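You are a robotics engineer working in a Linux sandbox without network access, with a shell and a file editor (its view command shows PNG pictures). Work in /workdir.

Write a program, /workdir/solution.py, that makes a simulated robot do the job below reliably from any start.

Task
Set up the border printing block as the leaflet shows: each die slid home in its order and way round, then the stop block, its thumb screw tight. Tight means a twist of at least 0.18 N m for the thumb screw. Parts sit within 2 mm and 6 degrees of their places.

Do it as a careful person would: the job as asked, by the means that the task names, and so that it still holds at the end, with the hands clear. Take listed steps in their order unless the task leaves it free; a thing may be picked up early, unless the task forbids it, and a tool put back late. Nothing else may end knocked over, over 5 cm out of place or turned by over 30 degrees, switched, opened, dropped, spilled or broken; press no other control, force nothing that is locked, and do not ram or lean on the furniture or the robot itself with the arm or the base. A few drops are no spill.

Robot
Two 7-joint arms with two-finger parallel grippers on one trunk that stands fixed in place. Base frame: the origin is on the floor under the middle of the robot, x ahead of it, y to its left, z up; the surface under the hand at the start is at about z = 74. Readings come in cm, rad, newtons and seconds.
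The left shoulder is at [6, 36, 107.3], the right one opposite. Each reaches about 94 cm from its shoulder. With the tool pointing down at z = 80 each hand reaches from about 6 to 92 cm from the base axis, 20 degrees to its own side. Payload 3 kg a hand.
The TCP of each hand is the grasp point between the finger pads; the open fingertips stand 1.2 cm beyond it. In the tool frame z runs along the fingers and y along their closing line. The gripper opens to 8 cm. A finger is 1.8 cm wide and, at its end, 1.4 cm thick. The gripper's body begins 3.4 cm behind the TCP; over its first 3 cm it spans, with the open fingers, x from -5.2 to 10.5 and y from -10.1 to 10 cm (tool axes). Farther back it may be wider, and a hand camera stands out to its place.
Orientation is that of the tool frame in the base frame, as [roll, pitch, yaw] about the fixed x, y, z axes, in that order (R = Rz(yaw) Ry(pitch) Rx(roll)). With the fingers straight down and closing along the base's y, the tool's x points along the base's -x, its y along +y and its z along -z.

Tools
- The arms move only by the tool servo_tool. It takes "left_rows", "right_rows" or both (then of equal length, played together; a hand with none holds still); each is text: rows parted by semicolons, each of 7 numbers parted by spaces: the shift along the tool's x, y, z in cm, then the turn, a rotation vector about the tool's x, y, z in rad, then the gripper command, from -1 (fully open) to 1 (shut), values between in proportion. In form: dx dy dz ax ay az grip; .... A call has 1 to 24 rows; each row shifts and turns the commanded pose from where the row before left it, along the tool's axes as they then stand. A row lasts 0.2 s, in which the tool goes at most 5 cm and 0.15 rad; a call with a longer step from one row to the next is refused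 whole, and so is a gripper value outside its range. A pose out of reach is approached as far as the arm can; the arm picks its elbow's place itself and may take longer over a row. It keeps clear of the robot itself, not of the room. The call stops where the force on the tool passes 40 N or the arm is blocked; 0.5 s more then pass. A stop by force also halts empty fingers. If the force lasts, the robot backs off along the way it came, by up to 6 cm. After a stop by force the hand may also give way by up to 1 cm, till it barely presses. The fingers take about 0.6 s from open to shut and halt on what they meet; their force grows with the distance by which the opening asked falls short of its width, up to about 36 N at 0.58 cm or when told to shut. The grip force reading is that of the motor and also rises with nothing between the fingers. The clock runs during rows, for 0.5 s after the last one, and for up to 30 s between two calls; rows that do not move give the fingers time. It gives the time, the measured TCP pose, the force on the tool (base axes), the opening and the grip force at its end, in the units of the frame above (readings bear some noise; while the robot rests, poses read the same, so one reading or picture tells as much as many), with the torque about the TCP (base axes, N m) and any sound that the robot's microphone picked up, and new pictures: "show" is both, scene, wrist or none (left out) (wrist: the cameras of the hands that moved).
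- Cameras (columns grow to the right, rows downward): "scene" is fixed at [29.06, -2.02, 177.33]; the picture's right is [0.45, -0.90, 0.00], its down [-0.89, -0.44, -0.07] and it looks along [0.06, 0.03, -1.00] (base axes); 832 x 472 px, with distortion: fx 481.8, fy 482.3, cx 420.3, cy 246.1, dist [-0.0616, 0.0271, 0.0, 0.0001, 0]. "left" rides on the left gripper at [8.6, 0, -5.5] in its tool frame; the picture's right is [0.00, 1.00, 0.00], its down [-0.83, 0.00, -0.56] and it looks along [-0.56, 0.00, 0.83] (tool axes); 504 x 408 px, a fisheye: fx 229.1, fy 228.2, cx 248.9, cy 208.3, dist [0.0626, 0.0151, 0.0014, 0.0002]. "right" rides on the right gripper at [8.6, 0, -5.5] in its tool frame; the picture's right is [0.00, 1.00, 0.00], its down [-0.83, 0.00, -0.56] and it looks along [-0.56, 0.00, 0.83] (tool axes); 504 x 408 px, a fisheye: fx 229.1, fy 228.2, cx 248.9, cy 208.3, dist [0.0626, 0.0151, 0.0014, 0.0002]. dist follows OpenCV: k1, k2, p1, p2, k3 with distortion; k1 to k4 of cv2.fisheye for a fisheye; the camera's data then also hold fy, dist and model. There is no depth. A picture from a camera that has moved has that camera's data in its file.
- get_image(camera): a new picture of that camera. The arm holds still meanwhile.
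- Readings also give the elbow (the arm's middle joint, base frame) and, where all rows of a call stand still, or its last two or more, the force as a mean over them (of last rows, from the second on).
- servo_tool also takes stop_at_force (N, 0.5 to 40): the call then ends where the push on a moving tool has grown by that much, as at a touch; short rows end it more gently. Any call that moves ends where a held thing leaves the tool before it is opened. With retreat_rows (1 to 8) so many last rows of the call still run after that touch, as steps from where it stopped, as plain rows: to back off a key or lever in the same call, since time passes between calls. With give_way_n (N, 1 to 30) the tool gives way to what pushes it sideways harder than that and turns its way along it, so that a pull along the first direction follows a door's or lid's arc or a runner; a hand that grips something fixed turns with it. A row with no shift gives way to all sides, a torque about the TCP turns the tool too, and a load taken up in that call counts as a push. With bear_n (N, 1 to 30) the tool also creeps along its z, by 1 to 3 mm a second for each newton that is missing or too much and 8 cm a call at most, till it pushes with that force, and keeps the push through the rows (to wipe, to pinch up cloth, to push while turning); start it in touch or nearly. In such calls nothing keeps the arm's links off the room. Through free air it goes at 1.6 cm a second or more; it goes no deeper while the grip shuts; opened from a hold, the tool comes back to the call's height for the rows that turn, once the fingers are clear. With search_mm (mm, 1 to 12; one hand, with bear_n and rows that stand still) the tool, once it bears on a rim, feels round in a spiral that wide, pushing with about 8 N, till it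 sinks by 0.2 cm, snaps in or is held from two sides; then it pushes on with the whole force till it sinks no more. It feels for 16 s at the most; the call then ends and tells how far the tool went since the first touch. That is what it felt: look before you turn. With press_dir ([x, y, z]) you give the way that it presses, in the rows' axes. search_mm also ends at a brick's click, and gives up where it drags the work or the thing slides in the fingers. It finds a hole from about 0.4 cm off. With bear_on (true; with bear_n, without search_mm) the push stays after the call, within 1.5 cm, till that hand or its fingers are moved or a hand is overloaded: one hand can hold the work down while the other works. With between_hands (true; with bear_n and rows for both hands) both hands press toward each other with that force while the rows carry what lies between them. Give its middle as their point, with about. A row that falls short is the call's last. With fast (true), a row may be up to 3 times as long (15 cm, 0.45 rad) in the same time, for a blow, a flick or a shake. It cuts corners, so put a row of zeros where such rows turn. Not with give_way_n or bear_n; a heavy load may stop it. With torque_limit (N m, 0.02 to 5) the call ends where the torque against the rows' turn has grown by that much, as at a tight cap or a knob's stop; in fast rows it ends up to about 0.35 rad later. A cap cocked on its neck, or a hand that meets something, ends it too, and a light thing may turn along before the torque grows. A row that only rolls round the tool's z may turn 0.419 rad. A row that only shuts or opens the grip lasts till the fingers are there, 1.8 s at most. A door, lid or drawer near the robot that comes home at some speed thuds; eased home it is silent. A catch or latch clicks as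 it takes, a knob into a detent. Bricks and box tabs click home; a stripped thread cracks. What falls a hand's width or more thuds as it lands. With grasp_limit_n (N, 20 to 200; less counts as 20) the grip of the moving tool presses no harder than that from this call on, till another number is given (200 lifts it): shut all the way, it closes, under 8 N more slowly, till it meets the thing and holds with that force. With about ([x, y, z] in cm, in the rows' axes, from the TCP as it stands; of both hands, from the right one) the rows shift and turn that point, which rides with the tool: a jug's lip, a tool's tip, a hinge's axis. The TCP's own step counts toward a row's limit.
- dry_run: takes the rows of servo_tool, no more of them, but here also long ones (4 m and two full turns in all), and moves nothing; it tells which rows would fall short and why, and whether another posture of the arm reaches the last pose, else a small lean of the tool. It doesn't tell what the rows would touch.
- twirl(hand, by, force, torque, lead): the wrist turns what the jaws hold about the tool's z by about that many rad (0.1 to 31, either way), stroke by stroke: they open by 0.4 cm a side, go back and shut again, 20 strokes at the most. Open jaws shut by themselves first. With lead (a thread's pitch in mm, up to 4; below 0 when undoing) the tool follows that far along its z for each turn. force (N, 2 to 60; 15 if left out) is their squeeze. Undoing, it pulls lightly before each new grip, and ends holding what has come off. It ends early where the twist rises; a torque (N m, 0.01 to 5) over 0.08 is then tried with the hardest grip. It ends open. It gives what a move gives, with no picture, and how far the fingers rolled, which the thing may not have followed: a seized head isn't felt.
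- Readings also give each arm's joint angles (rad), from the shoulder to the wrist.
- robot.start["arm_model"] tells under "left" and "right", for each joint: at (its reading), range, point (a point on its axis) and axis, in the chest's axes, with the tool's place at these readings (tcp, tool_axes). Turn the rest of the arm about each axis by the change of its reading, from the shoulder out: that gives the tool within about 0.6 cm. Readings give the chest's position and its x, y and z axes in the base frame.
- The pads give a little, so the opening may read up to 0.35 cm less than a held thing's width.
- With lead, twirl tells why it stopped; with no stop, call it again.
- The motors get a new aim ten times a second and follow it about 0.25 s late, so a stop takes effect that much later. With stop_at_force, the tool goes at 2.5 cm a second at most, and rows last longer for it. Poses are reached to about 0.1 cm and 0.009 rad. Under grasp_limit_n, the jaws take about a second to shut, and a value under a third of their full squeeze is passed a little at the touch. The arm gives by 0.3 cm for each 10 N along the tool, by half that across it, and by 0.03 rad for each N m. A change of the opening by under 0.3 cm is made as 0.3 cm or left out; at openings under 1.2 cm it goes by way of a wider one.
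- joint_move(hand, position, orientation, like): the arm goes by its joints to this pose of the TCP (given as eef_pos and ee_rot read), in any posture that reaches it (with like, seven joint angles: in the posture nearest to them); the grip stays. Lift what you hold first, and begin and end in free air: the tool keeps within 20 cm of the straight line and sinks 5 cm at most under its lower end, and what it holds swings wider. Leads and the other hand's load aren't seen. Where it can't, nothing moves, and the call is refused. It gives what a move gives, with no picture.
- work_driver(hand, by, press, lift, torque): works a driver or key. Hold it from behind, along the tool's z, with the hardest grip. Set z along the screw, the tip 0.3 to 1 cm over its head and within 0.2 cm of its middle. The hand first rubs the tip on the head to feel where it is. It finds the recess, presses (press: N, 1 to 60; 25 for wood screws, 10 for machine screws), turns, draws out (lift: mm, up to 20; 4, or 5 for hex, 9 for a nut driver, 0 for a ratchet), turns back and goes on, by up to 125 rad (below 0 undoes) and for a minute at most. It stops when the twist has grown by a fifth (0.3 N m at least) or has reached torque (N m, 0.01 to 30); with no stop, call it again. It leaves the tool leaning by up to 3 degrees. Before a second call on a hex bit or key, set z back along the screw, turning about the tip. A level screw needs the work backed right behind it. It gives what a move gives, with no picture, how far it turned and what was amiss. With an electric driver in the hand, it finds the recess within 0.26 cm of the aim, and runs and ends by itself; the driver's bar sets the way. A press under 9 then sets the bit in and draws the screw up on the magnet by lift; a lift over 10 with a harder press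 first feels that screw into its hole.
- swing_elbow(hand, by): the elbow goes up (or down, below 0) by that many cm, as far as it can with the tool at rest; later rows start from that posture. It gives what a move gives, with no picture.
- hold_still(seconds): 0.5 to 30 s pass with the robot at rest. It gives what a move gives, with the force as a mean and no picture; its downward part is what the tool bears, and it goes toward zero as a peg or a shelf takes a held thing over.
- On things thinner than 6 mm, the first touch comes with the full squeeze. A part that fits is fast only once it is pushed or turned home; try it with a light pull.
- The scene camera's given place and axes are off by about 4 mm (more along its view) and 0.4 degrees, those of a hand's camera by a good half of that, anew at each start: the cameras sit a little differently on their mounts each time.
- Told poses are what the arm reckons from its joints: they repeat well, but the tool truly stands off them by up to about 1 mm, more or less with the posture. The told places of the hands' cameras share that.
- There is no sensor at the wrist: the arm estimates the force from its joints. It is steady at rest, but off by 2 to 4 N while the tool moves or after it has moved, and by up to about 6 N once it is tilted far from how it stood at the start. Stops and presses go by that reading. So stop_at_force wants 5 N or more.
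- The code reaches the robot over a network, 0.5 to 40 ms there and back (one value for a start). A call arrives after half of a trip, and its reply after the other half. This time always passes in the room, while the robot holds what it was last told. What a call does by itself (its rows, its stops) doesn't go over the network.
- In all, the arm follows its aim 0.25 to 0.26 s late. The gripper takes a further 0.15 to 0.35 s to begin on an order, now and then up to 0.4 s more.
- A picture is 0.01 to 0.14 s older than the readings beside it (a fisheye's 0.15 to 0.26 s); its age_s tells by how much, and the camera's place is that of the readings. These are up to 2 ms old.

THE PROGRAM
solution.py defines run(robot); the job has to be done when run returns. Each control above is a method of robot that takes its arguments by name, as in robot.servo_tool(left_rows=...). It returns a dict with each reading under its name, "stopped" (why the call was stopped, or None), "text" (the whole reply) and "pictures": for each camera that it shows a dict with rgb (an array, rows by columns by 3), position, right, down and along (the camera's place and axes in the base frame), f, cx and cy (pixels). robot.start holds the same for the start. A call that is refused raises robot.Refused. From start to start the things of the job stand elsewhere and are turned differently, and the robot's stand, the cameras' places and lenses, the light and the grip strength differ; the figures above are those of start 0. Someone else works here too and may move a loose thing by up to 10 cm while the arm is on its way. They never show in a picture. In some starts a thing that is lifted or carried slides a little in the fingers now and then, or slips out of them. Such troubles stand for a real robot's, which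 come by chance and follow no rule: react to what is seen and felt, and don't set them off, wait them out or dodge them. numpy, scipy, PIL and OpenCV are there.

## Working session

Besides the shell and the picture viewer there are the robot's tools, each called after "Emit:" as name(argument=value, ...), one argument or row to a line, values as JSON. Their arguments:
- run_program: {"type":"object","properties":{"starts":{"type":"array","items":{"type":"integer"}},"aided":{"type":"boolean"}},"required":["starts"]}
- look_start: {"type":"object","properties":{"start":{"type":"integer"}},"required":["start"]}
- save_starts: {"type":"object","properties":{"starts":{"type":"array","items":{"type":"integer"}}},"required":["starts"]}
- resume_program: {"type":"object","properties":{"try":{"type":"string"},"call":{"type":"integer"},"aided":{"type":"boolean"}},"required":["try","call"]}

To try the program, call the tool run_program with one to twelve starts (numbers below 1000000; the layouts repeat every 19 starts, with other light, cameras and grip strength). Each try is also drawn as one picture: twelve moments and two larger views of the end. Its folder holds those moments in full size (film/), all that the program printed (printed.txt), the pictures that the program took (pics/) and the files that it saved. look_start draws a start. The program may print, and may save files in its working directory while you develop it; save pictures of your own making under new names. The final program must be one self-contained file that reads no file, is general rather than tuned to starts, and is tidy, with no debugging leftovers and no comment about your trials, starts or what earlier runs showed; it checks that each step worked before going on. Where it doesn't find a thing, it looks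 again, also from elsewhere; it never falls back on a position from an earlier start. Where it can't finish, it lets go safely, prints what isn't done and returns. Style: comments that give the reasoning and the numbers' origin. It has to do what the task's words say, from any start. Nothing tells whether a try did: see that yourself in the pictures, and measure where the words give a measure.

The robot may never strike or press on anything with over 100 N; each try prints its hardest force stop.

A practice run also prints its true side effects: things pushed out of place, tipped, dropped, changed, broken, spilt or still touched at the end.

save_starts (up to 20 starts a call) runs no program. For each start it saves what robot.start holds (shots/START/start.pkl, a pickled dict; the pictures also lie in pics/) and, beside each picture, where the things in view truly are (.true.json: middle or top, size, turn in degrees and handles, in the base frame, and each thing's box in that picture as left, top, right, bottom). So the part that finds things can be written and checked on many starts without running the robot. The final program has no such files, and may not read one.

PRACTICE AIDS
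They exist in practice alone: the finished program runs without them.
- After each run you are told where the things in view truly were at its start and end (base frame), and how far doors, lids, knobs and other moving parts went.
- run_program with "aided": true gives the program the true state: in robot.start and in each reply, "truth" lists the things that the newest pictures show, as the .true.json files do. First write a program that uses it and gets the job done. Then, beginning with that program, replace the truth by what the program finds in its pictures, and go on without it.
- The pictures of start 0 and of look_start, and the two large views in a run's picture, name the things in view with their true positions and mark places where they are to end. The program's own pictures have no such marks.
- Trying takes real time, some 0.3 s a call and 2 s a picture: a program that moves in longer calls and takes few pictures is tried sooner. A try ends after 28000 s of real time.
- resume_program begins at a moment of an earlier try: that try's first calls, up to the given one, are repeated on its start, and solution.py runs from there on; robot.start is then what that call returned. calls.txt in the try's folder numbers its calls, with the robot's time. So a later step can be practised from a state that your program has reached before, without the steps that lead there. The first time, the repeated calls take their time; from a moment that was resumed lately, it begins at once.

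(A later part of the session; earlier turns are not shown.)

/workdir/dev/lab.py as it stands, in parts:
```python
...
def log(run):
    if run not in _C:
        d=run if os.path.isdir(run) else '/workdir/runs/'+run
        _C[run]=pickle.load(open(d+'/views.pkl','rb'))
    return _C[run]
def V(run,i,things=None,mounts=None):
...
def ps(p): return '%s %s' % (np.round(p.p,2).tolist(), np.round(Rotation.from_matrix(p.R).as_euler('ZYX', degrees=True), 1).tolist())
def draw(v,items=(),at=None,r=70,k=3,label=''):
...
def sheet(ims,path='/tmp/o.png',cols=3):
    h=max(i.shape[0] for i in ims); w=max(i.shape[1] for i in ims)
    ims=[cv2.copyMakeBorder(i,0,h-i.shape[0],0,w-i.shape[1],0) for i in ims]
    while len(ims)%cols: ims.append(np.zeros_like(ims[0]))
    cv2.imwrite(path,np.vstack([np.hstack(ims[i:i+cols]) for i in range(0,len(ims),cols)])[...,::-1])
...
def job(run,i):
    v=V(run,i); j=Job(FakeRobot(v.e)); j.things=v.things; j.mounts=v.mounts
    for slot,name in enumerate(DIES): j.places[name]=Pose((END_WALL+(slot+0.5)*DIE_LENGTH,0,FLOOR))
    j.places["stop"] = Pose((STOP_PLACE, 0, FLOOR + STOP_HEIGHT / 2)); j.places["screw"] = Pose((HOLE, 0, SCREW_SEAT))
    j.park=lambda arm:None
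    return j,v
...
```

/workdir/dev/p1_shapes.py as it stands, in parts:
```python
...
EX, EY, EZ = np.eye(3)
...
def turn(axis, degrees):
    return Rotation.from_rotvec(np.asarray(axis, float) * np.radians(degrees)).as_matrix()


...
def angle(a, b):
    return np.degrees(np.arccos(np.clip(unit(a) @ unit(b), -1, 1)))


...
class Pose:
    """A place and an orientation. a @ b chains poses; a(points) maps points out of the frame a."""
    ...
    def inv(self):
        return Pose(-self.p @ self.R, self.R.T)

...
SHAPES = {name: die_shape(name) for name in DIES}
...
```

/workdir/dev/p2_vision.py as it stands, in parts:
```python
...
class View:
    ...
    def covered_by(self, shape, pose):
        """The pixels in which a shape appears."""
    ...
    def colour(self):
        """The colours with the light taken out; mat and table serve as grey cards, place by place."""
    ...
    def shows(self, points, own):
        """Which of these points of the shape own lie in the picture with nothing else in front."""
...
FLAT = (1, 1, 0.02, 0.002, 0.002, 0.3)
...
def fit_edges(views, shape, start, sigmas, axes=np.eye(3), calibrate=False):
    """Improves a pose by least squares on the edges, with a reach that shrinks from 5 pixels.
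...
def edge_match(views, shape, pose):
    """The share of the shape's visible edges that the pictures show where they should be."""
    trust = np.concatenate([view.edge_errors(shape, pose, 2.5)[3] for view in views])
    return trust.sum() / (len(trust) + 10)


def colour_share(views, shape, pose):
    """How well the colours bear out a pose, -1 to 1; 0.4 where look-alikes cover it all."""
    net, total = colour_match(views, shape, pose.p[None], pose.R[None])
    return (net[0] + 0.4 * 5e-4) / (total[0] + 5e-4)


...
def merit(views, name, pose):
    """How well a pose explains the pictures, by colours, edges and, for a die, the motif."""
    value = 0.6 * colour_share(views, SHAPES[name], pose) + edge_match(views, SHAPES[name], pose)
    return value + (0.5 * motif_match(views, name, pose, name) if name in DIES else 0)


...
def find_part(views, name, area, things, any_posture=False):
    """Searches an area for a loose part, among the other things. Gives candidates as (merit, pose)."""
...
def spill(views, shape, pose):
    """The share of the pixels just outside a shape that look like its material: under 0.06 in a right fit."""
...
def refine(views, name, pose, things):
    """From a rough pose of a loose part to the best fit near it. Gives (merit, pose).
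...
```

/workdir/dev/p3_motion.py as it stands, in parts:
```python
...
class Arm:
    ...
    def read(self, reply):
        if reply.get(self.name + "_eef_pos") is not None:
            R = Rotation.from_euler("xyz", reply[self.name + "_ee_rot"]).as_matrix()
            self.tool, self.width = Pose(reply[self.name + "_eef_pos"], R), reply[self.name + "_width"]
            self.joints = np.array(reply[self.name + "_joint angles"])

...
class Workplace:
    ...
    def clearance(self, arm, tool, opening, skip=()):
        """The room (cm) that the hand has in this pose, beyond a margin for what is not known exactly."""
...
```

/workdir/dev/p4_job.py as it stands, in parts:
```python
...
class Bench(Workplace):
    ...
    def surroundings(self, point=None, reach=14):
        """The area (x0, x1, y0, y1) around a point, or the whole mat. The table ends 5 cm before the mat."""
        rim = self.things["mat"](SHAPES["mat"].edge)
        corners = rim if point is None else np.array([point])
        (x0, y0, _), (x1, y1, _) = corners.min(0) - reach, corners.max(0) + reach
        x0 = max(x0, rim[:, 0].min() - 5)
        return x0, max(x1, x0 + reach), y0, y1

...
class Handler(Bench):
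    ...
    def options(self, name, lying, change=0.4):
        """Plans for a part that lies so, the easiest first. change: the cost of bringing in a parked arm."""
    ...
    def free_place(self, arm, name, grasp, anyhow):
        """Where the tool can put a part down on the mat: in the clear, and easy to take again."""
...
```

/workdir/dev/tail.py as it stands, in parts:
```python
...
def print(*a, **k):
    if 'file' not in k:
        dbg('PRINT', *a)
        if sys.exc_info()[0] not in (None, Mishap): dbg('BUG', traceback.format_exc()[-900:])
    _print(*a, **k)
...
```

```bash
cd /workdir/runs; grep -n -A32 "the screw slipped" 025_start60/dev.txt | cut -c1-200 | head -60; echo; grep -n -B8 -A6 "sticks in the" 025_start60/dev.txt | cut -c1-220; echo ======; grep -n -A30 "the sun slipped" 025_start62/dev.txt | cut -c1-200
```

```text
197:[416 716] PRINT Trouble: the screw slipped out
198-[417 717] recover  (0.0s)
199-[417 717] plan None (0.5s)
200-[421 722] track_holder v91 holder [49.28, -3.2, 74.8] [-90.8, 0.1, -0.0] ERR [-0.02, 0.02, -0.01] yaw -91.0 tilt 0 c 0.87 e 0.38 (0.6s)
201-[421 722] spot v91 screw [43.08, -15.97, 75.68] [88.0, 65.0, -0.0] ERR [-0.12, 0.03, -0.02] yaw 46.0 tilt 64 0.87 (0.6s)
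202-[421 722] track v91 False screw [43.08, -15.97, 75.68] [88.0, 65.0, -0.0] ERR [-0.12, 0.03, -0.02] yaw 46.0 tilt 64 0.87 (1.5s)
203-[421 722] plan None (0.4s)
204-[425 728] track_holder v92 holder [49.31, -3.2, 74.8] [-91.0, 0.0, 0.0] ERR [0.01, 0.02, -0.01] yaw -91.0 tilt 0 c 0.83 e 0.39 (0.5s)
205-[425 728] track v92 True screw [43.1, -16.0, 75.68] [90.0, 65.0, -0.0] ERR [-0.1, 0.0, -0.02] yaw 46.0 tilt 64 0.86 (0.8s)
206-[425 728] plan None (0.3s)
207-[425 728] plan None (0.3s)
208-[429 734] track_holder v93 holder [49.31, -3.18, 74.8] [-91.0, 0.0, -0.0] ERR [0.01, 0.04, -0.01] yaw -91.0 tilt 0 c 0.83 e 0.63 (0.5s)
209-[429 734] track v93 True screw [43.17, -16.0, 75.68] [90.4, 65.0, 0.0] ERR [-0.03, -0.0, -0.02] yaw 46.0 tilt 64 0.85 (0.8s)
210-[429 734] plan None (0.4s)
211-[429 734] plan None (0.4s)
212-[434 743] track_holder v94 holder [49.28, -3.19, 74.8] [-90.9, 0.0, -0.0] ERR [-0.02, 0.04, -0.01] yaw -91.0 tilt 0 c 0.84 e 0.39 (0.6s)
213-[434 743] track v94 True screw [43.15, -15.98, 75.68] [90.4, 65.0, -0.0] ERR [-0.05, 0.02, -0.02] yaw 46.0 tilt 64 0.81 (1.0s)
214-[434 743] plan None (0.6s)
215-[434 743] plan None (0.4s)
216-[438 748] track_holder v95 holder [49.34, -3.2, 74.8] [-90.8, 0.0, -0.0] ERR [0.04, 0.03, -0.01] yaw -91.0 tilt 0 c 0.82 e 0.38 (0.8s)
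217-[438 748] track v95 True screw [43.13, -15.99, 75.68] [89.0, 65.0, -0.0] ERR [-0.07, 0.01, -0.02] yaw 46.0 tilt 64 0.82 (1.2s)
218-[438 748] plan None (0.5s)
219-[438 748] PRINT Trouble: no hand gets at the screw
220-[439 751] recover  (0.0s)
221-[454 772] track_holder v96 holder [49.21, -3.19, 74.78] [-90.8, 0.1, -0.1] ERR [-0.08, 0.03, -0.03] yaw -91.0 tilt 0 c 0.63 e 0.39 (5.9s)
222-[454 772] spot v96 screw [43.07, -15.97, 75.67] [90.4, 65.0, -0.0] ERR [-0.13, 0.03, -0.03] yaw 46.0 tilt 64 0.80 (11.5s)
223-[454 772] plan None (0.5s)
224-[458 794] track_holder v104 holder [49.3, -3.21, 74.81] [-90.9, 0.0, -0.0] ERR [-0.0, 0.01, -0.0] yaw -91.0 tilt 0 c 0.85 e 0.40 (0.6s)
225-[458 794] track v104 True screw [43.13, -16.0, 75.68] [88.9, 65.0, 0.0] ERR [-0.07, -0.0, -0.02] yaw 46.0 tilt 64 0.86 (0.9s)
226-[458 794] plan None (0.4s)
227-[458 794] plan None (0.4s)
228-[462 800] track_holder v105 holder [49.3, -3.2, 74.8] [-91.0, 0.0, 0.0] ERR [0.0, 0.03, -0.01] yaw -91.0 tilt 0 c 0.84 e 0.39 (0.6s)
229-[462 800] track v105 True screw [43.11, -16.0, 75.68] [90.0, 65.0, -0.0] ERR [-0.09, 0.0, -0.02] yaw 46.0 tilt 64 0.85 (0.9s)

157-[327 567] check_grasp v71 [-0.16, 0.03, 0.8] [-0.2, -0.9, 180.0] m 0.82 e 0.32 stop ERR [-0.08, -0.1, -0.02] yaw -91.0 tilt 1 (0.5s)
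158-[327 567] track_holder v71 holder [49.27, -3.34, 74.8] [-91.0, 0.0, -0.0] ERR [-0.03, -0.01, -0.01] yaw -91.0 tilt 0 c 0.90 e 0.38 (0.2s)
159-[329 570] check_grasp v72 [-0.27, -0.0, 0.84] [-0.1, -1.4, -179.9] m 0.61 e 0.37 stop ERR [0.03, 0.04, -0.04] yaw -91.0 tilt 1 (0.6s)
160-[329 570] track_holder v72 holder [49.28, -3.35, 74.81] [-91.0, 0.0, -0.0] ERR [-0.02, -0.02, -0.0] yaw -91.0 tilt 0 c 0.86 e 0.30 (0.2s)
161-[335 582] grip stop 3.72 (0.0s)
162-[336 582] check_grasp v73 [0.14, 0.04, 1.03] [-0.1, -0.8, 179.9] m 0.61 e 0.37 stop ERR [-0.03, -0.16, 0.02] yaw -91.0 tilt 0 (0.6s)
163-[336 582] track_holder v73 holder [49.26, -3.36, 74.81] [-91.0, 0.0, -0.0] ERR [-0.04, -0.04, -0.0] yaw -91.0 tilt 0 c 0.86 e 0.30 (0.3s)
164-[338 588] STOPPED servo_tool stopped in row 8 (right hand): the force on the tool changed by as much as was asked; the  [[-0.3, -1.1, 0.2], 8.01, [-1.9, 1.2, 2.4], 3.72]
165:[338 588] PRINT Trouble: the stop sticks in the channel
166-[340 592] recover  (0.0s)
167-[346 603] JOINTS servo_tool left [2.45, -0.346, -1.89, 1.969, -0.377, 1.091, 0.723]
168-[355 613] track_holder v74 holder [49.22, -3.21, 74.78] [-90.8, -0.0, -0.1] ERR [-0.08, 0.01, -0.03] yaw -91.0 tilt 0 c 0.67 e 0.39 (5.2s)
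169-[355 613] spot v74 screw [59.06, 5.19, 76.07] [-96.0, 90.0, 5.0] ERR [-0.14, -0.01, -0.03] yaw 169.0 tilt 90 0.72 (7.9s)
170-[356 613] plan stop right direct True cost 0.4 open 6.2 tool [49.04, -11.54, 77.97] [-90.9, 0.7, 179.9] (0.0s)
171-[360 631] track_holder v82 holder [49.27, -3.19, 74.8] [-90.9, 0.0, -0.0] ERR [-0.03, 0.04, -0.01] yaw -91.0 tilt 0 c 0.80 e 0.35 (0.6s)
======
141:[269 483] PRINT Trouble: the sun slipped out
142-[271 488] JOINTS servo_tool left [2.539, -1.031, -1.901, 2.178, -1.197, 0.768, -0.204]
143-[271 488] recover  (0.0s)
144-[272 488] dry left hand would fall short: row 1, 2, 3, 4 (row 1: joint 1 at its end (1 is at the shoulder); short by 2.6 cm and 0.454 rad; another posture of the arm reaches 
145-[273 488] dry left hand would fall short: row 1, 2, 3, 4 (row 1: joint 1 at its end (1 is at the shoulder); short by 2.6 cm and 0.454 rad; another posture of the arm reaches 
146-[274 488] dry left hand would fall short: row 6 (row 6: joint 1, 2 at its end (1 is at the shoulder); short by 3.9 cm and 0.628 rad; another posture of the arm reaches the la
147-[275 488] dry left hand would fall short: row 6 (row 6: joint 1, 2 at its end (1 is at the shoulder); short by 3.9 cm and 0.628 rad; another posture of the arm reaches the la
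148-[276 488] dry left hand would fall short: row 2, 4, 5, 6, 7 (row 2: joint 1, 2 at its end (1 is at the shoulder); short by 0.3 cm and 0.087 rad; another posture of the arm re
149-[277 488] dry left hand would fall short: row 2, 4, 5, 6, 7 (row 2: joint 1, 2 at its end (1 is at the shoulder); short by 0.3 cm and 0.087 rad; another posture of the arm re
150-[280 495] plan sun right direct False cost 14.8 open 5.6 tool [49.63, -1.05, 77.89] [0.5, -45.1, -179.9] (2.9s)
151-[284 500] track_holder v59 holder [49.42, 7.17, 74.8] [-89.3, 0.0, -0.0] ERR [-0.08, -0.0, -0.01] yaw -90.0 tilt 0 c 0.81 e 0.32 (0.5s)
152-[284 500] spot v59 sun [58.16, 6.78, 77.51] [-100.7, 0.0, -180.0] ERR [-0.04, 0.18, -0.05] yaw -101.0 tilt 180 0.89 (12.6s)
153-[284 500] track v59 False sun [58.16, 6.78, 77.51] [-100.7, 0.0, -180.0] ERR [-0.04, 0.18, -0.05] yaw -101.0 tilt 180 0.89 (14.3s)
154-[285 500] plan sun right direct False cost 6.0 open 5.2 tool [58.16, 6.78, 76.36] [-100.7, 0.0, -180.0] (0.9s)
155-[289 518] track v60 True sun [58.18, 6.6, 77.51] [79.0, 0.0, -180.0] ERR [-0.02, -0.0, -0.05] yaw -101.0 tilt 180 0.71 (4.5s)
156-[290 518] plan sun right direct False cost 6.0 open 5.2 tool [58.18, 6.6, 76.36] [-101.0, -0.0, 180.0] (0.9s)
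157-[293 527] track v61 True sun [58.2, 6.61, 77.51] [79.7, -0.0, 180.0] ERR [-0.0, 0.01, -0.04] yaw -101.0 tilt 180 0.75 (8.9s)
158-[294 527] plan sun right direct False cost 6.0 open 5.2 tool [58.2, 6.61, 76.36] [-100.3, 0.0, -180.0] (0.9s)
159-[297 543] grip sun 2.74 (0.0s)
160-[299 547] check_grasp v62 [0.1, -0.02, -1.32] [180.0, 0.1, -0.1] m 0.85 e 0.31 sun ERR [-0.01, 0.08, -0.03] yaw -101.0 tilt 180 (0.5s)
161-[305 561] put_down  (0.3s)
162-[311 572] JOINTS servo_tool left [2.4, -0.412, -1.815, 1.962, -0.447, 1.119, 0.773]
163-[320 582] track_holder v63 holder [49.48, 7.02, 74.78] [-89.4, -0.2, -0.1] ERR [-0.02, -0.15, -0.03] yaw -90.0 tilt 0 c 0.58 e 0.30 (3.7s)
164-[320 582] spot v63 sun unknown (63.9s)
165-[320 582] spot v63 stop [35.98, 11.33, 75.53] [-173.0, 0.0, -0.0] ERR [-0.02, -0.17, 0.03] yaw -173.0 tilt 0 0.76 (3.7s)
166-[320 582] spot v63 screw unknown (41.5s)
167-[320 582] spot v63 sun [37.23, 0.19, 77.52] [93.1, 0.0, 180.0] ERR [-0.07, -0.11, -0.04] yaw -86.0 tilt 180 0.74 (63.6s)
168-[320 582] spot v63 screw unknown (42.9s)
169-[321 582] plan sun left direct False cost 6.4 open 5.2 tool [37.23, 0.19, 76.37] [93.1, 0.0, 180.0] (0.8s)
170-[324 617] JOINTS servo_tool left [2.536, -1.061, -1.688, 2.37, -1.272, 1.14, -0.712]
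171-[325 617] track v71 True sun [37.3, 0.24, 77.51] [-86.4, 0.0, 180.0] ERR [-0.0, -0.06, -0.04] yaw -86.0 tilt 180 0.77 (4.5s)
```

```bash
cd /workdir/runs; sed -n 171,200p 025_start62/dev.txt | cut -c1-200; echo ====; sed -n '/the elephant slipped/,$p' 025_start61/dev.txt | grep -vE "track_holder|check_grasp" | cut -c1-180 | awk 'NR<75'
```

```text
[325 617] track v71 True sun [37.3, 0.24, 77.51] [-86.4, 0.0, 180.0] ERR [-0.0, -0.06, -0.04] yaw -86.0 tilt 180 0.77 (4.5s)
[326 617] plan sun left direct False cost 6.0 open 5.2 tool [37.3, 0.24, 76.36] [93.6, -0.0, -180.0] (0.8s)
[329 626] track v72 True sun [37.31, 0.25, 77.52] [-86.5, -0.0, -180.0] ERR [0.01, -0.05, -0.04] yaw -86.0 tilt 180 0.73 (8.6s)
[330 626] plan sun left direct False cost 6.0 open 5.2 tool [37.31, 0.25, 76.37] [93.5, 0.0, 180.0] (0.8s)
[333 642] JOINTS servo_tool left [2.714, -1.087, -2.005, 2.313, -1.457, 0.939, 0.234]
[333 642] grip sun 2.74 (0.0s)
[335 646] check_grasp v73 [0.03, 0.05, -1.27] [180.0, -1.4, -0.0] m 0.83 e 0.36 sun ERR [0.09, -0.01, 0.04] yaw -86.0 tilt 180 (0.6s)
[339 654] STOPPED servo_tool stopped in row 11 (left hand): the force on the tool changed by as much as was asked; the  [[0.0, 0.8, 2.3], 2.77, [1.7, -1.4, -0.6], 4.14]
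[341 659] put_down  (0.3s)
[342 659] plan sun left direct False cost 6.0 open 5.2 tool [37.36, 0.23, 76.69] [86.8, 0.1, -179.9] (0.9s)
[345 663] JOINTS servo_tool left [2.527, -1.059, -1.681, 2.375, -1.274, 1.14, -0.833]
[346 663] track v74 True sun [37.24, 0.16, 77.51] [-91.9, -0.0, 180.0] ERR [0.04, -0.04, -0.05] yaw -92.0 tilt 180 0.78 (4.7s)
[347 663] plan sun left direct False cost 6.0 open 5.2 tool [37.24, 0.16, 76.36] [88.1, 0.0, -180.0] (0.9s)
[350 671] track v75 True sun [37.26, 0.15, 77.52] [88.0, 0.0, 180.0] ERR [0.06, -0.05, -0.04] yaw -92.0 tilt 180 0.73 (9.5s)
[351 671] plan sun left direct False cost 6.0 open 5.2 tool [37.26, 0.15, 76.37] [88.0, 0.0, 180.0] (0.9s)
[354 689] JOINTS servo_tool left [2.712, -1.098, -1.998, 2.314, -1.47, 0.955, 0.14]
[354 689] grip sun 2.77 (0.0s)
[356 693] check_grasp v76 [-0.03, 0.03, -1.28] [-0.1, 0.9, 0.2] m 0.85 e 0.36 sun ERR [0.1, -0.08, 0.09] yaw -92.0 tilt 180 (0.5s)
[362 706] put_down  (0.3s)
[363 706] plan sun left direct False cost 6.0 open 5.2 tool [37.31, 0.33, 76.52] [86.2, -0.2, 179.8] (0.9s)
[366 710] JOINTS servo_tool left [2.552, -0.874, -1.735, 2.393, -1.147, 0.984, 0.841]
[367 710] track v77 True sun [37.31, 0.32, 77.51] [86.9, 0.0, 180.0] ERR [0.01, -0.08, -0.04] yaw -94.0 tilt 180 0.70 (4.6s)
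[368 710] plan sun left direct False cost 6.0 open 5.2 tool [37.31, 0.32, 76.36] [86.9, 0.0, 180.0] (0.8s)
[371 718] track v78 True sun [37.3, 0.34, 77.52] [86.5, 0.0, 180.0] ERR [-0.0, -0.06, -0.03] yaw -94.0 tilt 180 0.76 (8.6s)
[372 718] plan sun left direct False cost 6.0 open 5.2 tool [37.3, 0.34, 76.37] [86.5, 0.0, 180.0] (0.8s)
[375 735] JOINTS servo_tool left [2.719, -1.079, -2.011, 2.316, -1.463, 0.935, 0.112]
[375 735] grip sun 2.77 (0.0s)
[377 739] check_grasp v79 [-0.05, 0.06, -1.38] [-0.1, 0.8, 0.2] m 0.76 e 0.30 sun ERR [0.08, -0.07, 0.03] yaw -94.0 tilt 180 (0.5s)
[383 752] put_down  (0.2s)
[386 761] JOINTS servo_tool left [1.723, -0.667, -1.424, 2.147, -0.719, 1.211, 0.63]
====
[169 329] PRINT Trouble: the elephant slipped out
[170 330] recover  (0.0s)
[171 330] plan elephant right direct False cost 14.9 open 5.6 tool [49.61, -14.04, 77.89] [19.3, -44.9, 179.8] (0.5s)
[175 334] spot v39 elephant [48.81, -17.93, 74.8] [-41.5, -0.0, 0.0] ERR [0.01, 0.07, -0.0] yaw -41.0 tilt 0 1.15 (1.1s)
[175 334] track v39 False elephant [48.81, -17.93, 74.8] [-41.5, -0.0, 0.0] ERR [0.01, 0.07, -0.0] yaw -41.0 tilt 0 1.15 (2.5s)
[176 334] plan elephant right direct True cost 0.0 open 4.0 tool [48.81, -17.93, 77.35] [-41.5, -0.0, -180.0] (0.0s)
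[180 340] track v40 True elephant [48.8, -17.94, 74.8] [-41.3, -0.0, -0.0] ERR [-0.0, 0.06, 0.0] yaw -41.0 tilt 0 1.21 (1.4s)
[181 340] plan elephant right direct True cost 0.0 open 4.0 tool [48.8, -17.94, 77.35] [-41.3, -0.0, 180.0] (0.0s)
[184 344] track v41 True elephant [48.79, -17.95, 74.8] [-41.2, -0.0, 0.0] ERR [-0.01, 0.05, 0.0] yaw -41.0 tilt 0 1.13 (2.4s)
[185 344] plan elephant right direct True cost 0.0 open 4.0 tool [48.79, -17.95, 77.35] [-41.2, -0.0, -180.0] (0.0s)
[188 353] grip elephant 2.73 (0.0s)
[201 376] grip elephant 2.73 (0.0s)
[219 409] track v48 True elephant [49.74, -0.69, 76.22] [-89.6, 0.1, 0.0] ERR [0.04, 0.01, 0.02] yaw -89.0 tilt 0 1.09 (1.9s)
[219 409] inspect elephant [-0.04, -0.03, 0.01] 0.3 (1.9s)
[220 409] plan leaf right direct True cost 0.1 open 5.2 tool [45.84, 11.37, 77.35] [167.2, 0.0, -180.0] (0.0s)
[224 414] track v49 True leaf [45.78, 11.34, 74.8] [167.7, -0.0, 0.0] ERR [-0.02, 0.04, -0.0] yaw 167.0 tilt 0 1.25 (1.2s)
[225 414] plan leaf right direct True cost 0.1 open 5.2 tool [45.78, 11.34, 77.35] [167.7, -0.0, -180.0] (0.0s)
[228 418] track v50 True leaf [45.79, 11.34, 74.8] [167.9, -0.0, -0.0] ERR [-0.01, 0.04, -0.0] yaw 167.0 tilt 0 1.22 (2.0s)
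[229 418] plan leaf right direct True cost 0.1 open 5.2 tool [45.79, 11.34, 77.35] [167.9, -0.0, 180.0] (0.0s)
[232 427] grip leaf 2.73 (0.0s)
[237 435] CHAOS leaf [48.68, -4.38, 83.15] [-121.5, 0.6, 179.4]
[238 437] PRINT Trouble: the leaf slipped out
[240 441] recover  (0.0s)
[240 441] plan None (0.8s)
[244 445] spot v52 leaf [45.87, 3.43, 76.76] [-79.1, -0.0, 103.0] ERR [-0.07, 0.07, -0.05] yaw -78.0 tilt 102 0.75 (18.3s)
[244 445] track v52 False leaf [45.87, 3.43, 76.76] [-79.1, -0.0, 103.0] ERR [-0.07, 0.07, -0.05] yaw -78.0 tilt 102 0.75 (20.2s)
[247 470] plan leaf left direct False cost 6.6 open 5.6 tool [44.18, 3.1, 77.09] [-169.1, 13.0, -180.0] (0.4s)
[251 475] track v53 True leaf [46.02, 3.38, 76.4] [94.2, 90.0, -91.6] ERR [0.02, 0.13, -0.1] yaw -78.0 tilt 102 0.74 (6.8s)
[252 475] plan leaf left direct False cost 6.0 open 5.2 tool [44.18, 3.19, 77.1] [-174.2, 0.0, 180.0] (0.2s)
[255 485] track v54 True leaf [46.03, 3.46, 76.76] [-77.8, 0.0, 103.0] ERR [0.1, 0.08, -0.06] yaw -78.0 tilt 102 1.12 (13.3s)
[256 485] plan leaf left direct False cost 6.2 open 5.6 tool [44.35, 3.1, 77.08] [-167.8, 13.0, 180.0] (0.2s)
[259 506] grip leaf 3.16 (0.0s)
[263 516] JOINTS servo_tool left [2.328, 1.145, -1.412, 2.7, -1.103, -0.407, 0.311]
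[268 529] put_down  (0.1s)
[269 529] dry left hand would fall short: row 1, 2, 3 (row 1: joint 4, 6 at its end (1 is at the shoulder); short by 6.8 cm and 0.349 rad; another posture of the arm reaches 
[270 529] dry left hand would fall short: row 1, 2, 3, 4 (row 1: joint 4, 6 at its end (1 is at the shoulder); short by 6.9 cm and 0.332 rad; another posture of the arm reach
[271 529] dry left hand would fall short: row 2, 4 (row 2: joint 1 at its end (1 is at the shoulder); short by 0.5 cm and 0.017 rad; another posture of the arm reaches the la
[272 529] dry left hand would fall short: row 3, 4, 5 (row 3: joint 3, 5, 6 at its end (1 is at the shoulder); short by 1.8 cm and 0.087 rad; another posture of the arm reach
[273 529] dry left hand would fall short: row 1, 2, 3, 4 (row 1: joint 4, 6 at its end (1 is at the shoulder); short by 6.8 cm and 0.349 rad; another posture of the arm reach
[274 529] dry left hand would fall short: row 1, 2, 3, 4 (row 1: the arm would meet the robot's body; short by 1.8 cm and 0.0 rad; another posture of the arm reaches the last
[275 529] dry left hand would fall short: row 1, 2, 3, 4, 5 (row 1: the arm would meet the robot's body; short by 1.8 cm and 0.0 rad; another posture of the arm reaches the l
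[276 529] dry left hand would fall short: row 1, 2, 3, 4 (row 1: joint 4, 6 at its end (1 is at the shoulder); short by 6.9 cm and 0.332 rad; another posture of the arm reach
[277 529] dry left hand would fall short: row 2, 3, 4 (row 2: the arm would meet the robot's body; short by 5.5 cm and 0.279 rad; another posture of the arm reaches the last 
[278 529] dry left hand would fall short: row 2, 3, 4, 5 (row 2: joint 1, 6 at its end (1 is at the shoulder); short by 6.1 cm and 0.314 rad; another posture of the arm reach
[279 529] dry left hand would fall short: row 1, 2, 3, 4 (row 1: joint 4, 6 at its end (1 is at the shoulder); short by 6.7 cm and 0.314 rad; another posture of the arm reach
[280 529] dry left hand would fall short: row 1, 2, 3, 4 (row 1: joint 1, 5 at its end (1 is at the shoulder); short by 5.5 cm and 0.0 rad; another posture of the arm reaches
[281 529] dry left hand would fall short: row 1, 2, 3, 4, 5 (row 1: joint 1, 5 at its end (1 is at the shoulder); short by 5.5 cm and 0.0 rad; another posture of the arm reac
[282 529] dry left hand would fall short: row 1, 2, 3, 4 (row 1: joint 1, 4 at its end (1 is at the shoulder); short by 1.2 cm and 0.07 rad; another posture of the arm reache
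[283 529] dry left hand would fall short: row 2, 3, 4 (row 2: joint 1 at its end (1 is at the shoulder); short by 10.1 cm and 0.454 rad; another posture of the arm reaches th
[284 529] dry left hand would fall short: row 2, 3, 4, 5 (row 2: joint 1 at its end (1 is at the shoulder); short by 9.2 cm and 0.471 rad; another posture of the arm reaches 
[285 529] dry left hand would fall short: row 2, 3, 4, 5 (row 2: joint 1, 6 at its end (1 is at the shoulder); short by 5.7 cm and 0.332 rad; another posture of the arm reach
[286 534] JOINTS servo_tool left [2.761, 1.232, -2.065, 2.503, -2.485, -0.571, 0.38]
[287 539] joint_move left [0.24, -0.92, -0.66, 2.78, -0.55, 1.22, -0.95]
[300 556] spot v56 leaf [33.96, 9.26, 74.81] [91.9, -0.0, 0.0] ERR [0.06, 0.06, 0.01] yaw 92.0 tilt 0 1.27 (12.2s)
[300 556] spot v56 sun [61.8, 10.31, 74.81] [178.5, 0.0, 0.0] ERR [0.0, 0.11, -0.03] yaw 179.0 tilt 0 1.19 (8.1s)
[300 556] spot v56 stop [57.56, -20.91, 75.54] [-39.0, -0.1, -0.0] ERR [0.06, 0.09, 0.04] yaw -39.0 tilt 0 0.97 (4.0s)
[300 556] spot v56 screw [32.64, -1.94, 76.08] [-166.3, 90.0, -4.0] ERR [0.04, 0.06, -0.02] yaw 109.0 tilt 90 0.76 (8.1s)
[301 556] plan leaf right direct True cost 2.4 open 5.2 tool [33.96, 9.26, 77.36] [91.9, -0.0, -180.0] (0.0s)
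[306 592] track v64 True leaf [33.92, 9.26, 74.8] [91.5, -0.0, 0.0] ERR [0.02, 0.06, -0.0] yaw 92.0 tilt 0 1.22 (0.9s)
[307 592] plan leaf right direct True cost 1.9 open 5.2 tool [33.92, 9.26, 77.35] [91.5, -0.0, -180.0] (0.0s)
[310 596] spot v65 leaf [36.72, 4.33, 74.8] [94.8, -0.0, 0.0] ERR [-0.08, 0.03, 0.0] yaw 94.0 tilt 0 1.26 (1.3s)
[310 596] track v65 False leaf [36.72, 4.33, 74.8] [94.8, -0.0, 0.0] ERR [-0.08, 0.03, 0.0] yaw 94.0 tilt 0 1.26 (2.5s)
[311 596] plan leaf right direct False cost 6.0 open 5.2 tool [36.72, 4.33, 77.35] [-85.2, 0.0, 180.0] (0.2s)
[315 604] track v66 True leaf [36.74, 4.35, 74.8] [94.3, 0.0, -0.0] ERR [-0.07, 0.05, -0.0] yaw 94.0 tilt 0 1.26 (0.9s)
[316 604] plan leaf right direct False cost 6.0 open 5.2 tool [36.73, 4.35, 77.35] [-85.7, -0.0, -180.0] (0.2s)
[319 609] track v67 True leaf [36.73, 4.33, 74.79] [94.4, 0.0, -0.0] ERR [-0.07, 0.03, -0.01] yaw 94.0 tilt 0 1.25 (1.4s)
[320 609] plan leaf right direct False cost 6.0 open 5.2 tool [36.73, 4.33, 77.34] [-85.6, -0.0, -180.0] (0.2s)
[323 618] grip leaf 2.73 (0.0s)
[331 636] put_down  (0.2s)
[332 636] plan leaf right direct True cost 0.0 open 5.2 tool [39.52, 6.71, 77.43] [7.0, 0.0, -179.9] (0.0s)
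[336 641] track v69 True leaf [39.57, 6.7, 74.8] [6.8, -0.0, 0.0] ERR [-0.03, -0.0, -0.0] yaw 7.0 tilt 0 1.28 (0.9s)
[337 641] plan leaf right direct True cost 0.0 open 5.2 tool [39.57, 6.7, 77.35] [6.8, -0.0, -180.0] (0.0s)
[340 645] track v70 True leaf [39.57, 6.7, 74.79] [7.3, -0.0, 0.0] ERR [-0.03, 0.0, -0.01] yaw 7.0 tilt 0 1.22 (1.6s)
[341 645] plan leaf right direct True cost 0.0 open 5.2 tool [39.57, 6.7, 77.34] [7.3, -0.0, -180.0] (0.0s)
```

```bash
cd /workdir/dev; cat > /tmp/a.py <<'E'
exec(open('/workdir/dev/lab.py').read())
j,v=job('025_start60',93)
name='screw'; print(ps(j.things[name]), ps(j.things['holder']), ps(j.things['mat']))
for plan in j.options(name,j.things[name])[:24]:
    arm,tool=plan.arm,plan.part@plan.grasp.tool
    fp=j.free_place(arm,name,plan.grasp.tool.inv(),False)
    print(arm.name,'%.1f'%plan.cost,plan.grasp.width,plan.later is not None,'lean %.0f'%angle(tool.R[:,2],-EZ),[round(j.clearance(arm,tool,w,[name,'hand']),2) for w in (plan.grasp.width+2.4,plan.grasp.width+1.2)],fp is not None)
E
python /tmp/a.py
```

```text
[43.1, -16.0, 75.68] [90.0, 65.0, -0.0] [49.31, -3.2, 74.8] [-91.0, 0.0, 0.0] [46.27, -4.02, 74.72] [89.8, -0.0, 0.4]
left 4.3 0.54 True lean 27 [np.float64(-1.05), np.float64(-1.05)] True
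right 6.0 0.54 False lean 25 [np.float64(-1.03), np.float64(-1.03)] True
right 6.5 2.6 False lean 25 [np.float64(-0.76), np.float64(-0.2)] True
right 6.7 0.54 False lean 27 [np.float64(-1.05), np.float64(-1.05)] True
right 6.7 0.54 False lean 27 [np.float64(-1.05), np.float64(-1.05)] True
right 7.0 3.1500000000000004 False lean 25 [np.float64(-1.73), np.float64(-1.48)] True
right 7.0 3.1500000000000004 False lean 25 [np.float64(-1.73), np.float64(-1.48)] True
right 7.2 0.54 False lean 40 [np.float64(-3.77), np.float64(-3.77)] True
right 7.2 0.54 False lean 10 [np.float64(-0.66), np.float64(-0.66)] True
left 7.4 0.54 False lean 25 [np.float64(-0.9), np.float64(-0.9)] True
left 7.5 2.6 False lean 25 [np.float64(-0.76), np.float64(-0.2)] True
right 7.7 0.54 False lean 25 [np.float64(-0.9), np.float64(-0.9)] True
right 7.8 2.6 False lean 40 [np.float64(-2.89), np.float64(-2.89)] True
right 7.8 2.6 False lean 10 [np.float64(-0.55), np.float64(-0.2)] True
left 7.8 0.54 False lean 27 [np.float64(-0.98), np.float64(-0.89)] True
right 7.9 0.54 False lean 41 [np.float64(-3.81), np.float64(-3.81)] True
right 7.9 0.54 False lean 14 [np.float64(-0.72), np.float64(-0.63)] True
right 7.9 0.54 False lean 41 [np.float64(-3.81), np.float64(-3.81)] True
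right 7.9 0.54 False lean 14 [np.float64(-0.72), np.float64(-0.63)] True
left 8.1 0.54 False lean 10 [np.float64(-0.66), np.float64(-0.66)] True
left 8.2 3.1500000000000004 False lean 25 [np.float64(-1.73), np.float64(-1.48)] True
left 8.2 3.1500000000000004 False lean 25 [np.float64(-1.73), np.float64(-1.48)] True
right 8.2 3.1500000000000004 False lean 29 [np.float64(-1.76), np.float64(-1.51)] True
right 8.2 3.1500000000000004 False lean 29 [np.float64(-1.76), np.float64(-1.51)] True
```

```bash
cd /workdir/runs; sed -n '200,222p' 025_start62/dev.txt | cut -c1-200; echo ====; sed -n '/the screw slipped/,$p' 025_start61/dev.txt | grep -vE "track_holder|dry|JOINTS" | cut -c1-170 | awk 'NR<62'
```

```text
[386 761] JOINTS servo_tool left [1.723, -0.667, -1.424, 2.147, -0.719, 1.211, 0.63]
[398 773] track_holder v80 holder [49.48, 7.02, 74.78] [-89.4, -0.1, -0.1] ERR [-0.02, -0.15, -0.03] yaw -90.0 tilt 0 c 0.57 e 0.31 (3.7s)
[398 773] spot v80 sun unknown (38.0s)
[398 773] spot v80 stop [35.98, 11.32, 75.53] [-173.0, 0.0, -0.0] ERR [-0.02, -0.18, 0.03] yaw -173.0 tilt 0 0.79 (3.4s)
[398 773] spot v80 screw unknown (35.6s)
[398 773] spot v80 sun [37.11, 0.24, 77.52] [-93.9, -0.0, -180.0] ERR [-0.09, -0.16, -0.04] yaw -94.0 tilt 180 0.76 (58.8s)
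[398 773] spot v80 screw unknown (41.1s)
[399 773] plan sun left direct False cost 6.4 open 5.2 tool [37.11, 0.24, 76.37] [86.1, 0.0, 180.0] (0.8s)
[402 808] JOINTS servo_tool left [2.531, -1.082, -1.684, 2.381, -1.297, 1.154, -0.827]
[403 808] track v88 True sun [37.16, 0.31, 77.51] [86.4, 0.0, 180.0] ERR [-0.04, -0.09, -0.05] yaw -94.0 tilt 180 0.78 (5.4s)
[404 808] plan sun left direct False cost 6.0 open 5.2 tool [37.16, 0.31, 76.36] [86.4, 0.0, 180.0] (1.1s)
[407 818] track v89 True sun [37.17, 0.31, 77.52] [-93.7, -0.0, -180.0] ERR [-0.03, -0.09, -0.04] yaw -94.0 tilt 180 0.72 (9.0s)
[408 818] plan sun left direct False cost 6.0 open 5.2 tool [37.17, 0.31, 76.37] [86.3, 0.0, 180.0] (0.8s)
[411 834] JOINTS servo_tool left [2.704, -1.115, -1.993, 2.316, -1.48, 0.969, 0.106]
[411 834] grip sun 2.74 (0.0s)
[413 838] check_grasp v90 [0.04, 0.05, -1.49] [-180.0, -1.1, -0.0] m 0.84 e 0.35 sun ERR [0.04, -0.03, 0.07] yaw -94.0 tilt 180 (0.5s)
[413 838] PRINT Trouble: there is no place to put the sun down
[413 838] PRINT Trouble: there is no place to put the sun down
[413 838] PRINT Trouble: there is no place to put the sun down
[413 838] PRINT Trouble: there is no place to put the sun down
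[413 838] PRINT Trouble: there is no place to put the sun down
[413 838] PRINT Trouble: there is no place to put the sun down
[413 838] PRINT Trouble: there is no place to put the sun down
====
[485 888] PRINT Trouble: the screw slipped out
[487 893] recover  (0.0s)
[488 893] plan screw left direct False cost 7.8 open 5.0 tool [37.85, -2.72, 76.71] [66.1, 14.3, 180.0] (0.2s)
[492 897] track v95 True screw [35.21, -4.33, 76.38] [-85.6, 0.0, -180.0] ERR [0.11, 0.07, -0.02] yaw -113.0 tilt 180 1.01 (3.7s)
[493 897] plan screw left direct True cost 0.0 open 2.9 tool [35.21, -4.33, 77.58] [94.4, -0.0, 180.0] (0.0s)
[496 903] track v96 True screw [35.23, -4.3, 76.37] [-136.0, 0.0, -180.0] ERR [0.13, 0.1, -0.03] yaw -113.0 tilt 180 0.84 (0.9s)
[497 903] plan screw left direct True cost 0.0 open 2.9 tool [35.23, -4.3, 77.57] [44.0, -0.0, 180.0] (0.0s)
[500 907] track v97 True screw [35.24, -4.3, 76.37] [147.5, 0.0, -180.0] ERR [0.14, 0.1, -0.03] yaw -113.0 tilt 180 0.86 (1.1s)
[501 907] plan screw left direct True cost 0.0 open 2.9 tool [35.24, -4.3, 77.57] [147.5, 0.0, -180.0] (0.0s)
[504 913] track v98 True screw [35.23, -4.31, 76.36] [64.1, 0.0, 180.0] ERR [0.13, 0.09, -0.04] yaw -113.0 tilt 180 0.80 (1.4s)
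[505 913] plan screw left direct True cost 0.0 open 2.9 tool [35.23, -4.31, 77.56] [64.1, 0.0, 180.0] (0.0s)
[509 917] track v99 True screw [35.18, -4.29, 76.38] [-50.0, -0.0, -180.0] ERR [0.08, 0.11, -0.02] yaw -113.0 tilt 180 0.87 (0.6s)
[510 917] plan screw left direct True cost 0.0 open 2.9 tool [35.18, -4.29, 77.58] [130.0, 0.0, 180.0] (0.0s)
[513 920] track v100 True screw [35.17, -4.3, 76.38] [-54.2, -0.0, 180.0] ERR [0.07, 0.1, -0.02] yaw -113.0 tilt 180 0.88 (0.8s)
[514 920] plan screw left direct True cost 0.0 open 2.9 tool [35.17, -4.3, 77.58] [125.8, 0.0, -180.0] (0.0s)
[517 928] grip screw 0.49 (0.0s)
[528 945] check_grasp v102 [-0.0, -0.1, 1.01] [180.0, 1.9, 1.0] m 0.95 e 0.41 screw ERR [-0.06, -0.05, -0.09] yaw -180.0 tilt 90 (1.4s)
[531 953] grip screw 2.43 (0.0s)
[535 964] hand_over  (1.7s)
[536 964] check_grasp v103 [0.06, -0.02, 2.16] [-180.0, -0.2, 179.3] m 0.96 e 0.41 screw ERR [0.0, -0.08, -0.16] yaw -179.0 tilt 90 (0.7s)
[539 969] CHAOS screw [49.87, -12.44, 84.47] [-88.9, 2.1, 179.4]
[540 970] PRINT Trouble: the screw slipped out
[541 971] recover  (0.0s)
[564 1014] hold_holder  (0.6s)
[566 1016] spot v113 screw [46.8, -20.93, 75.68] [-9.6, 65.0, -0.0] ERR [0.0, -0.03, -0.02] yaw 73.0 tilt 64 0.84 (0.7s)
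[566 1016] track v113 False screw [46.8, -20.93, 75.68] [-9.6, 65.0, -0.0] ERR [0.0, -0.03, -0.02] yaw 73.0 tilt 64 0.84 (1.4s)
[566 1016] PRINT Trouble: the screw is not in its hole
[570 1026] recover  (0.0s)
[573 1031] plan screw right direct False cost 7.8 open 5.0 tool [47.53, -21.05, 76.45] [-9.6, -40.0, 180.0] (0.2s)
[577 1033] track v114 True screw [46.81, -20.77, 75.68] [-11.5, 65.0, 0.0] ERR [0.01, 0.13, -0.02] yaw 73.0 tilt 64 0.75 (0.5s)
[578 1033] plan screw right direct False cost 7.8 open 5.0 tool [47.53, -20.92, 76.45] [-11.5, -40.0, 180.0] (0.1s)
[581 1038] track v115 True screw [46.84, -20.87, 75.69] [-10.3, 65.0, -0.0] ERR [0.04, 0.03, -0.01] yaw 73.0 tilt 64 0.84 (0.8s)
[583 1038] plan screw right direct False cost 7.8 open 5.0 tool [47.75, -21.03, 76.55] [-10.3, -10.0, 180.0] (0.2s)
[586 1042] track v116 True screw [46.85, -20.86, 75.68] [-10.3, 65.0, -0.0] ERR [0.05, 0.04, -0.02] yaw 73.0 tilt 64 0.84 (1.0s)
[587 1042] plan screw right direct False cost 7.8 open 5.0 tool [47.57, -20.99, 76.46] [-10.3, -40.0, 180.0] (0.1s)
[590 1046] track v117 True screw [46.85, -20.86, 75.69] [-10.5, 65.0, -0.0] ERR [0.05, 0.04, -0.01] yaw 73.0 tilt 64 0.88 (1.3s)
[591 1046] plan screw right direct False cost 7.8 open 5.0 tool [47.58, -21.0, 76.46] [-10.5, -40.0, 180.0] (0.2s)
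[595 1052] track v118 True screw [46.81, -20.8, 75.68] [-11.8, 65.0, 0.0] ERR [0.01, 0.1, -0.02] yaw 73.0 tilt 64 0.79 (0.5s)
[596 1052] plan screw right direct False cost 7.8 open 5.0 tool [47.53, -20.95, 76.45] [-11.8, -40.0, 180.0] (0.1s)
[599 1057] track v119 True screw [46.85, -20.84, 75.69] [-10.4, 65.0, -0.0] ERR [0.05, 0.06, -0.01] yaw 73.0 tilt 64 0.84 (0.7s)
[600 1057] plan screw right direct False cost 7.8 open 5.0 tool [47.58, -20.98, 76.46] [-10.4, -40.0, 180.0] (0.1s)
[603 1065] grip screw 2.48 (0.0s)
[605 1068] check_grasp v120 [-1.1, -0.02, 0.04] [-180.0, -72.4, -0.1] m 0.90 e 0.32 screw ERR [0.08, -0.01, 0.07] yaw 75.0 tilt 66 (0.4s)
[611 1082] put_down  (0.1s)
[614 1087] plan screw left direct True cost 0.4 open 2.9 tool [38.05, 1.12, 76.49] [137.1, 0.0, 180.0] (0.1s)
[618 1092] track v121 True screw [38.76, 0.52, 76.08] [-44.4, 90.0, -2.6] ERR [0.06, 0.02, -0.02] yaw 47.0 tilt 90 0.80 (0.5s)
[619 1092] plan screw left direct True cost 0.0 open 2.9 tool [38.09, 1.12, 76.33] [138.2, 0.0, 180.0] (0.0s)
[622 1096] track v122 True screw [38.75, 0.52, 76.08] [-42.9, 90.0, -1.1] ERR [0.05, 0.02, -0.02] yaw 47.0 tilt 90 0.84 (0.8s)
[623 1096] plan screw left direct True cost 0.0 open 2.9 tool [38.08, 1.12, 76.33] [138.2, 0.0, 180.0] (0.0s)
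[626 1104] grip screw 0.46 (0.0s)
[637 1118] check_grasp v124 [-1.16, -0.08, 0.11] [-177.1, -88.0, 177.6] m 0.99 e 0.47 screw ERR [-0.07, -0.1, -0.02] yaw -8.0 tilt 44 (0.9s)
[640 1125] grip screw 2.43 (0.0s)
[645 1141] joint_move left [0.24, -0.92, -0.66, 2.78, -0.55, 1.22, -0.95]
[645 1141] hand_over  (1.0s)
[646 1141] check_grasp v125 [0.06, 0.01, 2.1] [-180.0, -0.9, -179.5] m 0.78 e 0.47 screw ERR [-0.05, -0.22, -0.09] yaw -8.0 tilt 44 (0.4s)
[649 1144] check_grasp v126 [0.02, 0.04, 2.05] [-180.0, 0.9, -179.9] m 0.69 e 0.30 screw ERR [-0.01, -0.18, 0.2] yaw -9.0 tilt 2 (0.6s)
[651 1147] check_grasp v127 [0.02, 0.01, 2.04] [-180.0, 1.0, -180.0] m 0.87 e 0.29 screw ERR [-0.02, -0.12, 0.18] yaw -9.0 tilt 0 (0.4s)
[655 1158] STOPPED servo_tool stopped in row 9 (right hand): the force on the tool changed by as much as was asked; the  [[2.4, 2.1, 2.8], 2.46, [-0.1, -0.5, 1.1], 2.43]
[657 1161] insert_screw screw [50.08, -12.77, 77.9] [90.8, 0.2, 0.0] ERR [-0.02, -0.17, 0.2] yaw -9.0 tilt 0 (2.2s)
[665 1176] hold_holder  (0.5s)
[667 1178] track v129 True screw [50.03, -12.6, 77.65] [-89.5, -0.5, 0.8] ERR [-0.07, -0.0, -0.05] yaw -10.0 tilt 0 0.85 (0.7s)
```

```bash
cd /workdir/dev; cat > /tmp/a.py <<'E'
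exec(open('/workdir/dev/lab.py').read())
import time
run='025_start62'
j,v=job(run,71); j.things.pop('screw',None)
views=[V(run,i,j.things,j.mounts) for i in range(63,71)]
t=time.time()
fits=find_part(views,'screw',j.surroundings(reach=10),j.things)
print(time.time()-t,[(round(s,2),ps(p)) for s,p in fits])
c=np.array([42.5,16.5,76.1])
p=Pose(c,turn(EZ,-177)@turn(EY,90))
for yaw in (3,-177):
  s,q=refine(views,'screw',Pose(c,turn(EZ,yaw)@turn(EY,90)),j.things); print(s,ps(q),merit(views,'screw',q),spill(views,SHAPES['screw'],q))
sheet([draw(w,[('screw',q)],at=c,r=40,k=3) for w in views],cols=4)
E
python /tmp/a.py; grep -n "spot.*screw" ../runs/025_start62/dev.txt | head -3 | cut -c1-200
```

```text
21.98993706703186 [(np.float64(0.39), '[42.45, 16.34, 76.06] [5.3, 90.0, 2.5]'), (np.float64(0.1), '[49.31, -1.34, 77.93] [71.7, -5.0, 172.6]'), (np.float64(0.15), '[49.12, -1.64, 77.4] [104.7, 73.5, 22.1]'), (np.float64(0.05), '[36.03, 10.95, 77.83] [-131.0, -3.4, -172.8]'), (np.float64(0.05), '[35.39, 10.72, 77.5] [143.4, 83.8, 135.9]'), (np.float64(0.13), '[43.61, 16.5, 76.39] [111.1, 0.0, 180.0]')]
0.38684811997670326 [42.45, 16.34, 76.06] [3.9, 90.0, 1.0] 0.38684811997670326 0.0
0.38636698291873317 [42.45, 16.34, 76.06] [3.8, 90.0, 0.8] 0.38636698291873317 0.0
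16:[44 79] spot v0 screw unknown (46.6s)
17:[44 79] spot v0 screw unknown (46.3s)
166:[320 582] spot v63 screw unknown (41.5s)
```

View /tmp/o.png

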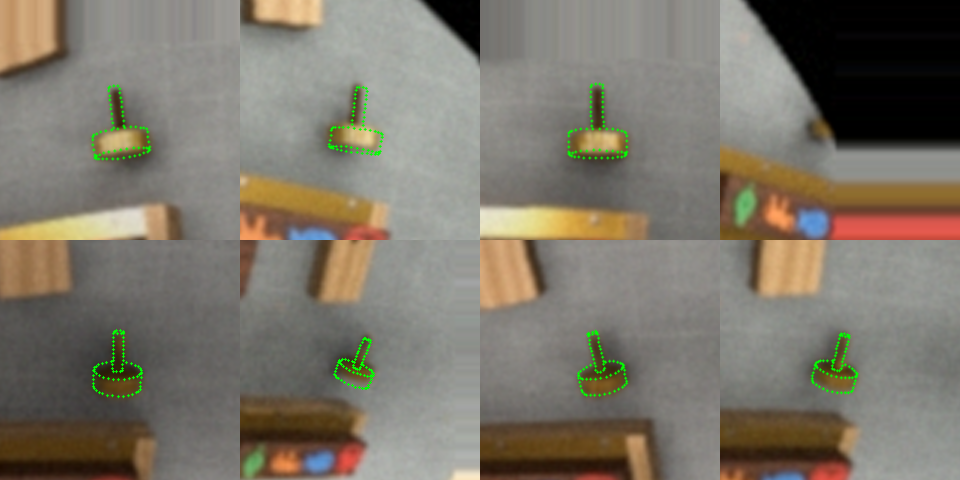

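```bash
cd /workdir/dev; grep -h "spot v0 screw" ../runs/0{14,17,20,24,25}*/dev.txt | awk '{print $(NF-1)}' | sort | tr '\n' ' '; echo; cat > /tmp/a.py <<'E'
exec(open('/workdir/dev/lab.py').read())
run='025_start62'
c=np.array([42.5,16.5,76.1]); ims=[]
for i,e in enumerate(log(run)):
    d=np.linalg.norm(e['told'][0]-c)
    if d<24 and i>8 and 'holder' in e['things'] and 'leaflet' in e['things']:
        v=V(run,i); v.things.pop('screw',None)
        q=Pose([42.45,16.4,76.08],turn(EZ,4)@turn(EY,90))
        if v.shows(q(SHAPES['screw'].edge),SHAPES['screw']).mean()<0.9: continue
        q=fit_edges([v],SHAPES['screw'],q,FLAT)
        m=v.covered_by(SHAPES['screw'],q); m=cv2.erode(np.uint8(m),np.ones((3,3)))>0
        print(i,round(d),'col %.2f edge %.2f'%(colour_share([v],SHAPES['screw'],q),edge_match([v],SHAPES['screw'],q)),np.percentile(v.colour[m],[15,50,85],axis=0).round(2).tolist())
        if len(ims)<8 and i%3==0: ims.append(draw(v,[],at=c,r=40,k=3,label=str(i)))
sheet(ims,cols=4)
E
python /tmp/a.py | head -24
```

```text
0.61 0.62 0.63 0.63 0.67 0.69 0.69 0.70 0.71 0.71 0.74 0.74 0.74 0.76 0.77 0.78 0.79 0.79 0.80 0.81 0.81 0.82 0.82 0.83 0.84 0.87 0.87 0.89 unknown unknown 
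9 16 col 0.11 edge 0.21 [[-0.56, 0.02, 0.02], [-0.22, 0.16, 0.46], [0.38, 0.27, 0.92]]
10 19 col 0.68 edge 0.33 [[-0.93, 0.22, 0.55], [-0.57, 0.28, 0.94], [-0.26, 0.36, 1.21]]
11 20 col 0.62 edge 0.35 [[-0.9, 0.21, 0.56], [-0.53, 0.27, 0.92], [-0.21, 0.35, 1.13]]
24 16 col 0.64 edge 0.32 [[-0.67, 0.16, 0.5], [-0.39, 0.24, 0.77], [0.1, 0.32, 1.12]]
25 22 col 0.48 edge 0.36 [[-0.72, 0.14, 0.38], [-0.44, 0.2, 0.61], [0.21, 0.31, 1.0]]
26 17 col 0.79 edge 0.30 [[-0.92, 0.2, 0.7], [-0.36, 0.26, 0.93], [0.07, 0.45, 1.28]]
27 12 col 0.77 edge 0.26 [[-0.94, 0.24, 0.65], [-0.56, 0.31, 1.03], [-0.25, 0.43, 1.42]]
28 17 col 0.80 edge 0.29 [[-0.88, 0.19, 0.7], [-0.32, 0.26, 0.91], [0.09, 0.44, 1.26]]
29 12 col 0.76 edge 0.26 [[-0.96, 0.22, 0.63], [-0.58, 0.31, 1.04], [-0.3, 0.4, 1.35]]
30 14 col 0.74 edge 0.28 [[-0.87, 0.22, 0.65], [-0.53, 0.3, 0.99], [-0.22, 0.39, 1.31]]
36 11 col 0.93 edge 0.20 [[-0.76, 0.25, 0.95], [-0.61, 0.28, 1.09], [-0.15, 0.32, 1.23]]
37 17 col 0.80 edge 0.26 [[-0.89, 0.23, 0.7], [-0.54, 0.28, 0.95], [-0.03, 0.33, 1.16]]
48 19 col 0.67 edge 0.34 [[-0.85, 0.17, 0.59], [-0.51, 0.22, 0.74], [0.07, 0.28, 0.95]]
55 16 col 0.79 edge 0.24 [[-0.74, 0.21, 0.66], [-0.44, 0.27, 0.93], [0.04, 0.32, 1.12]]
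77 23 col 0.76 edge 0.26 [[-1.05, 0.26, 0.84], [-0.76, 0.31, 1.13], [-0.47, 0.35, 1.28]]
```

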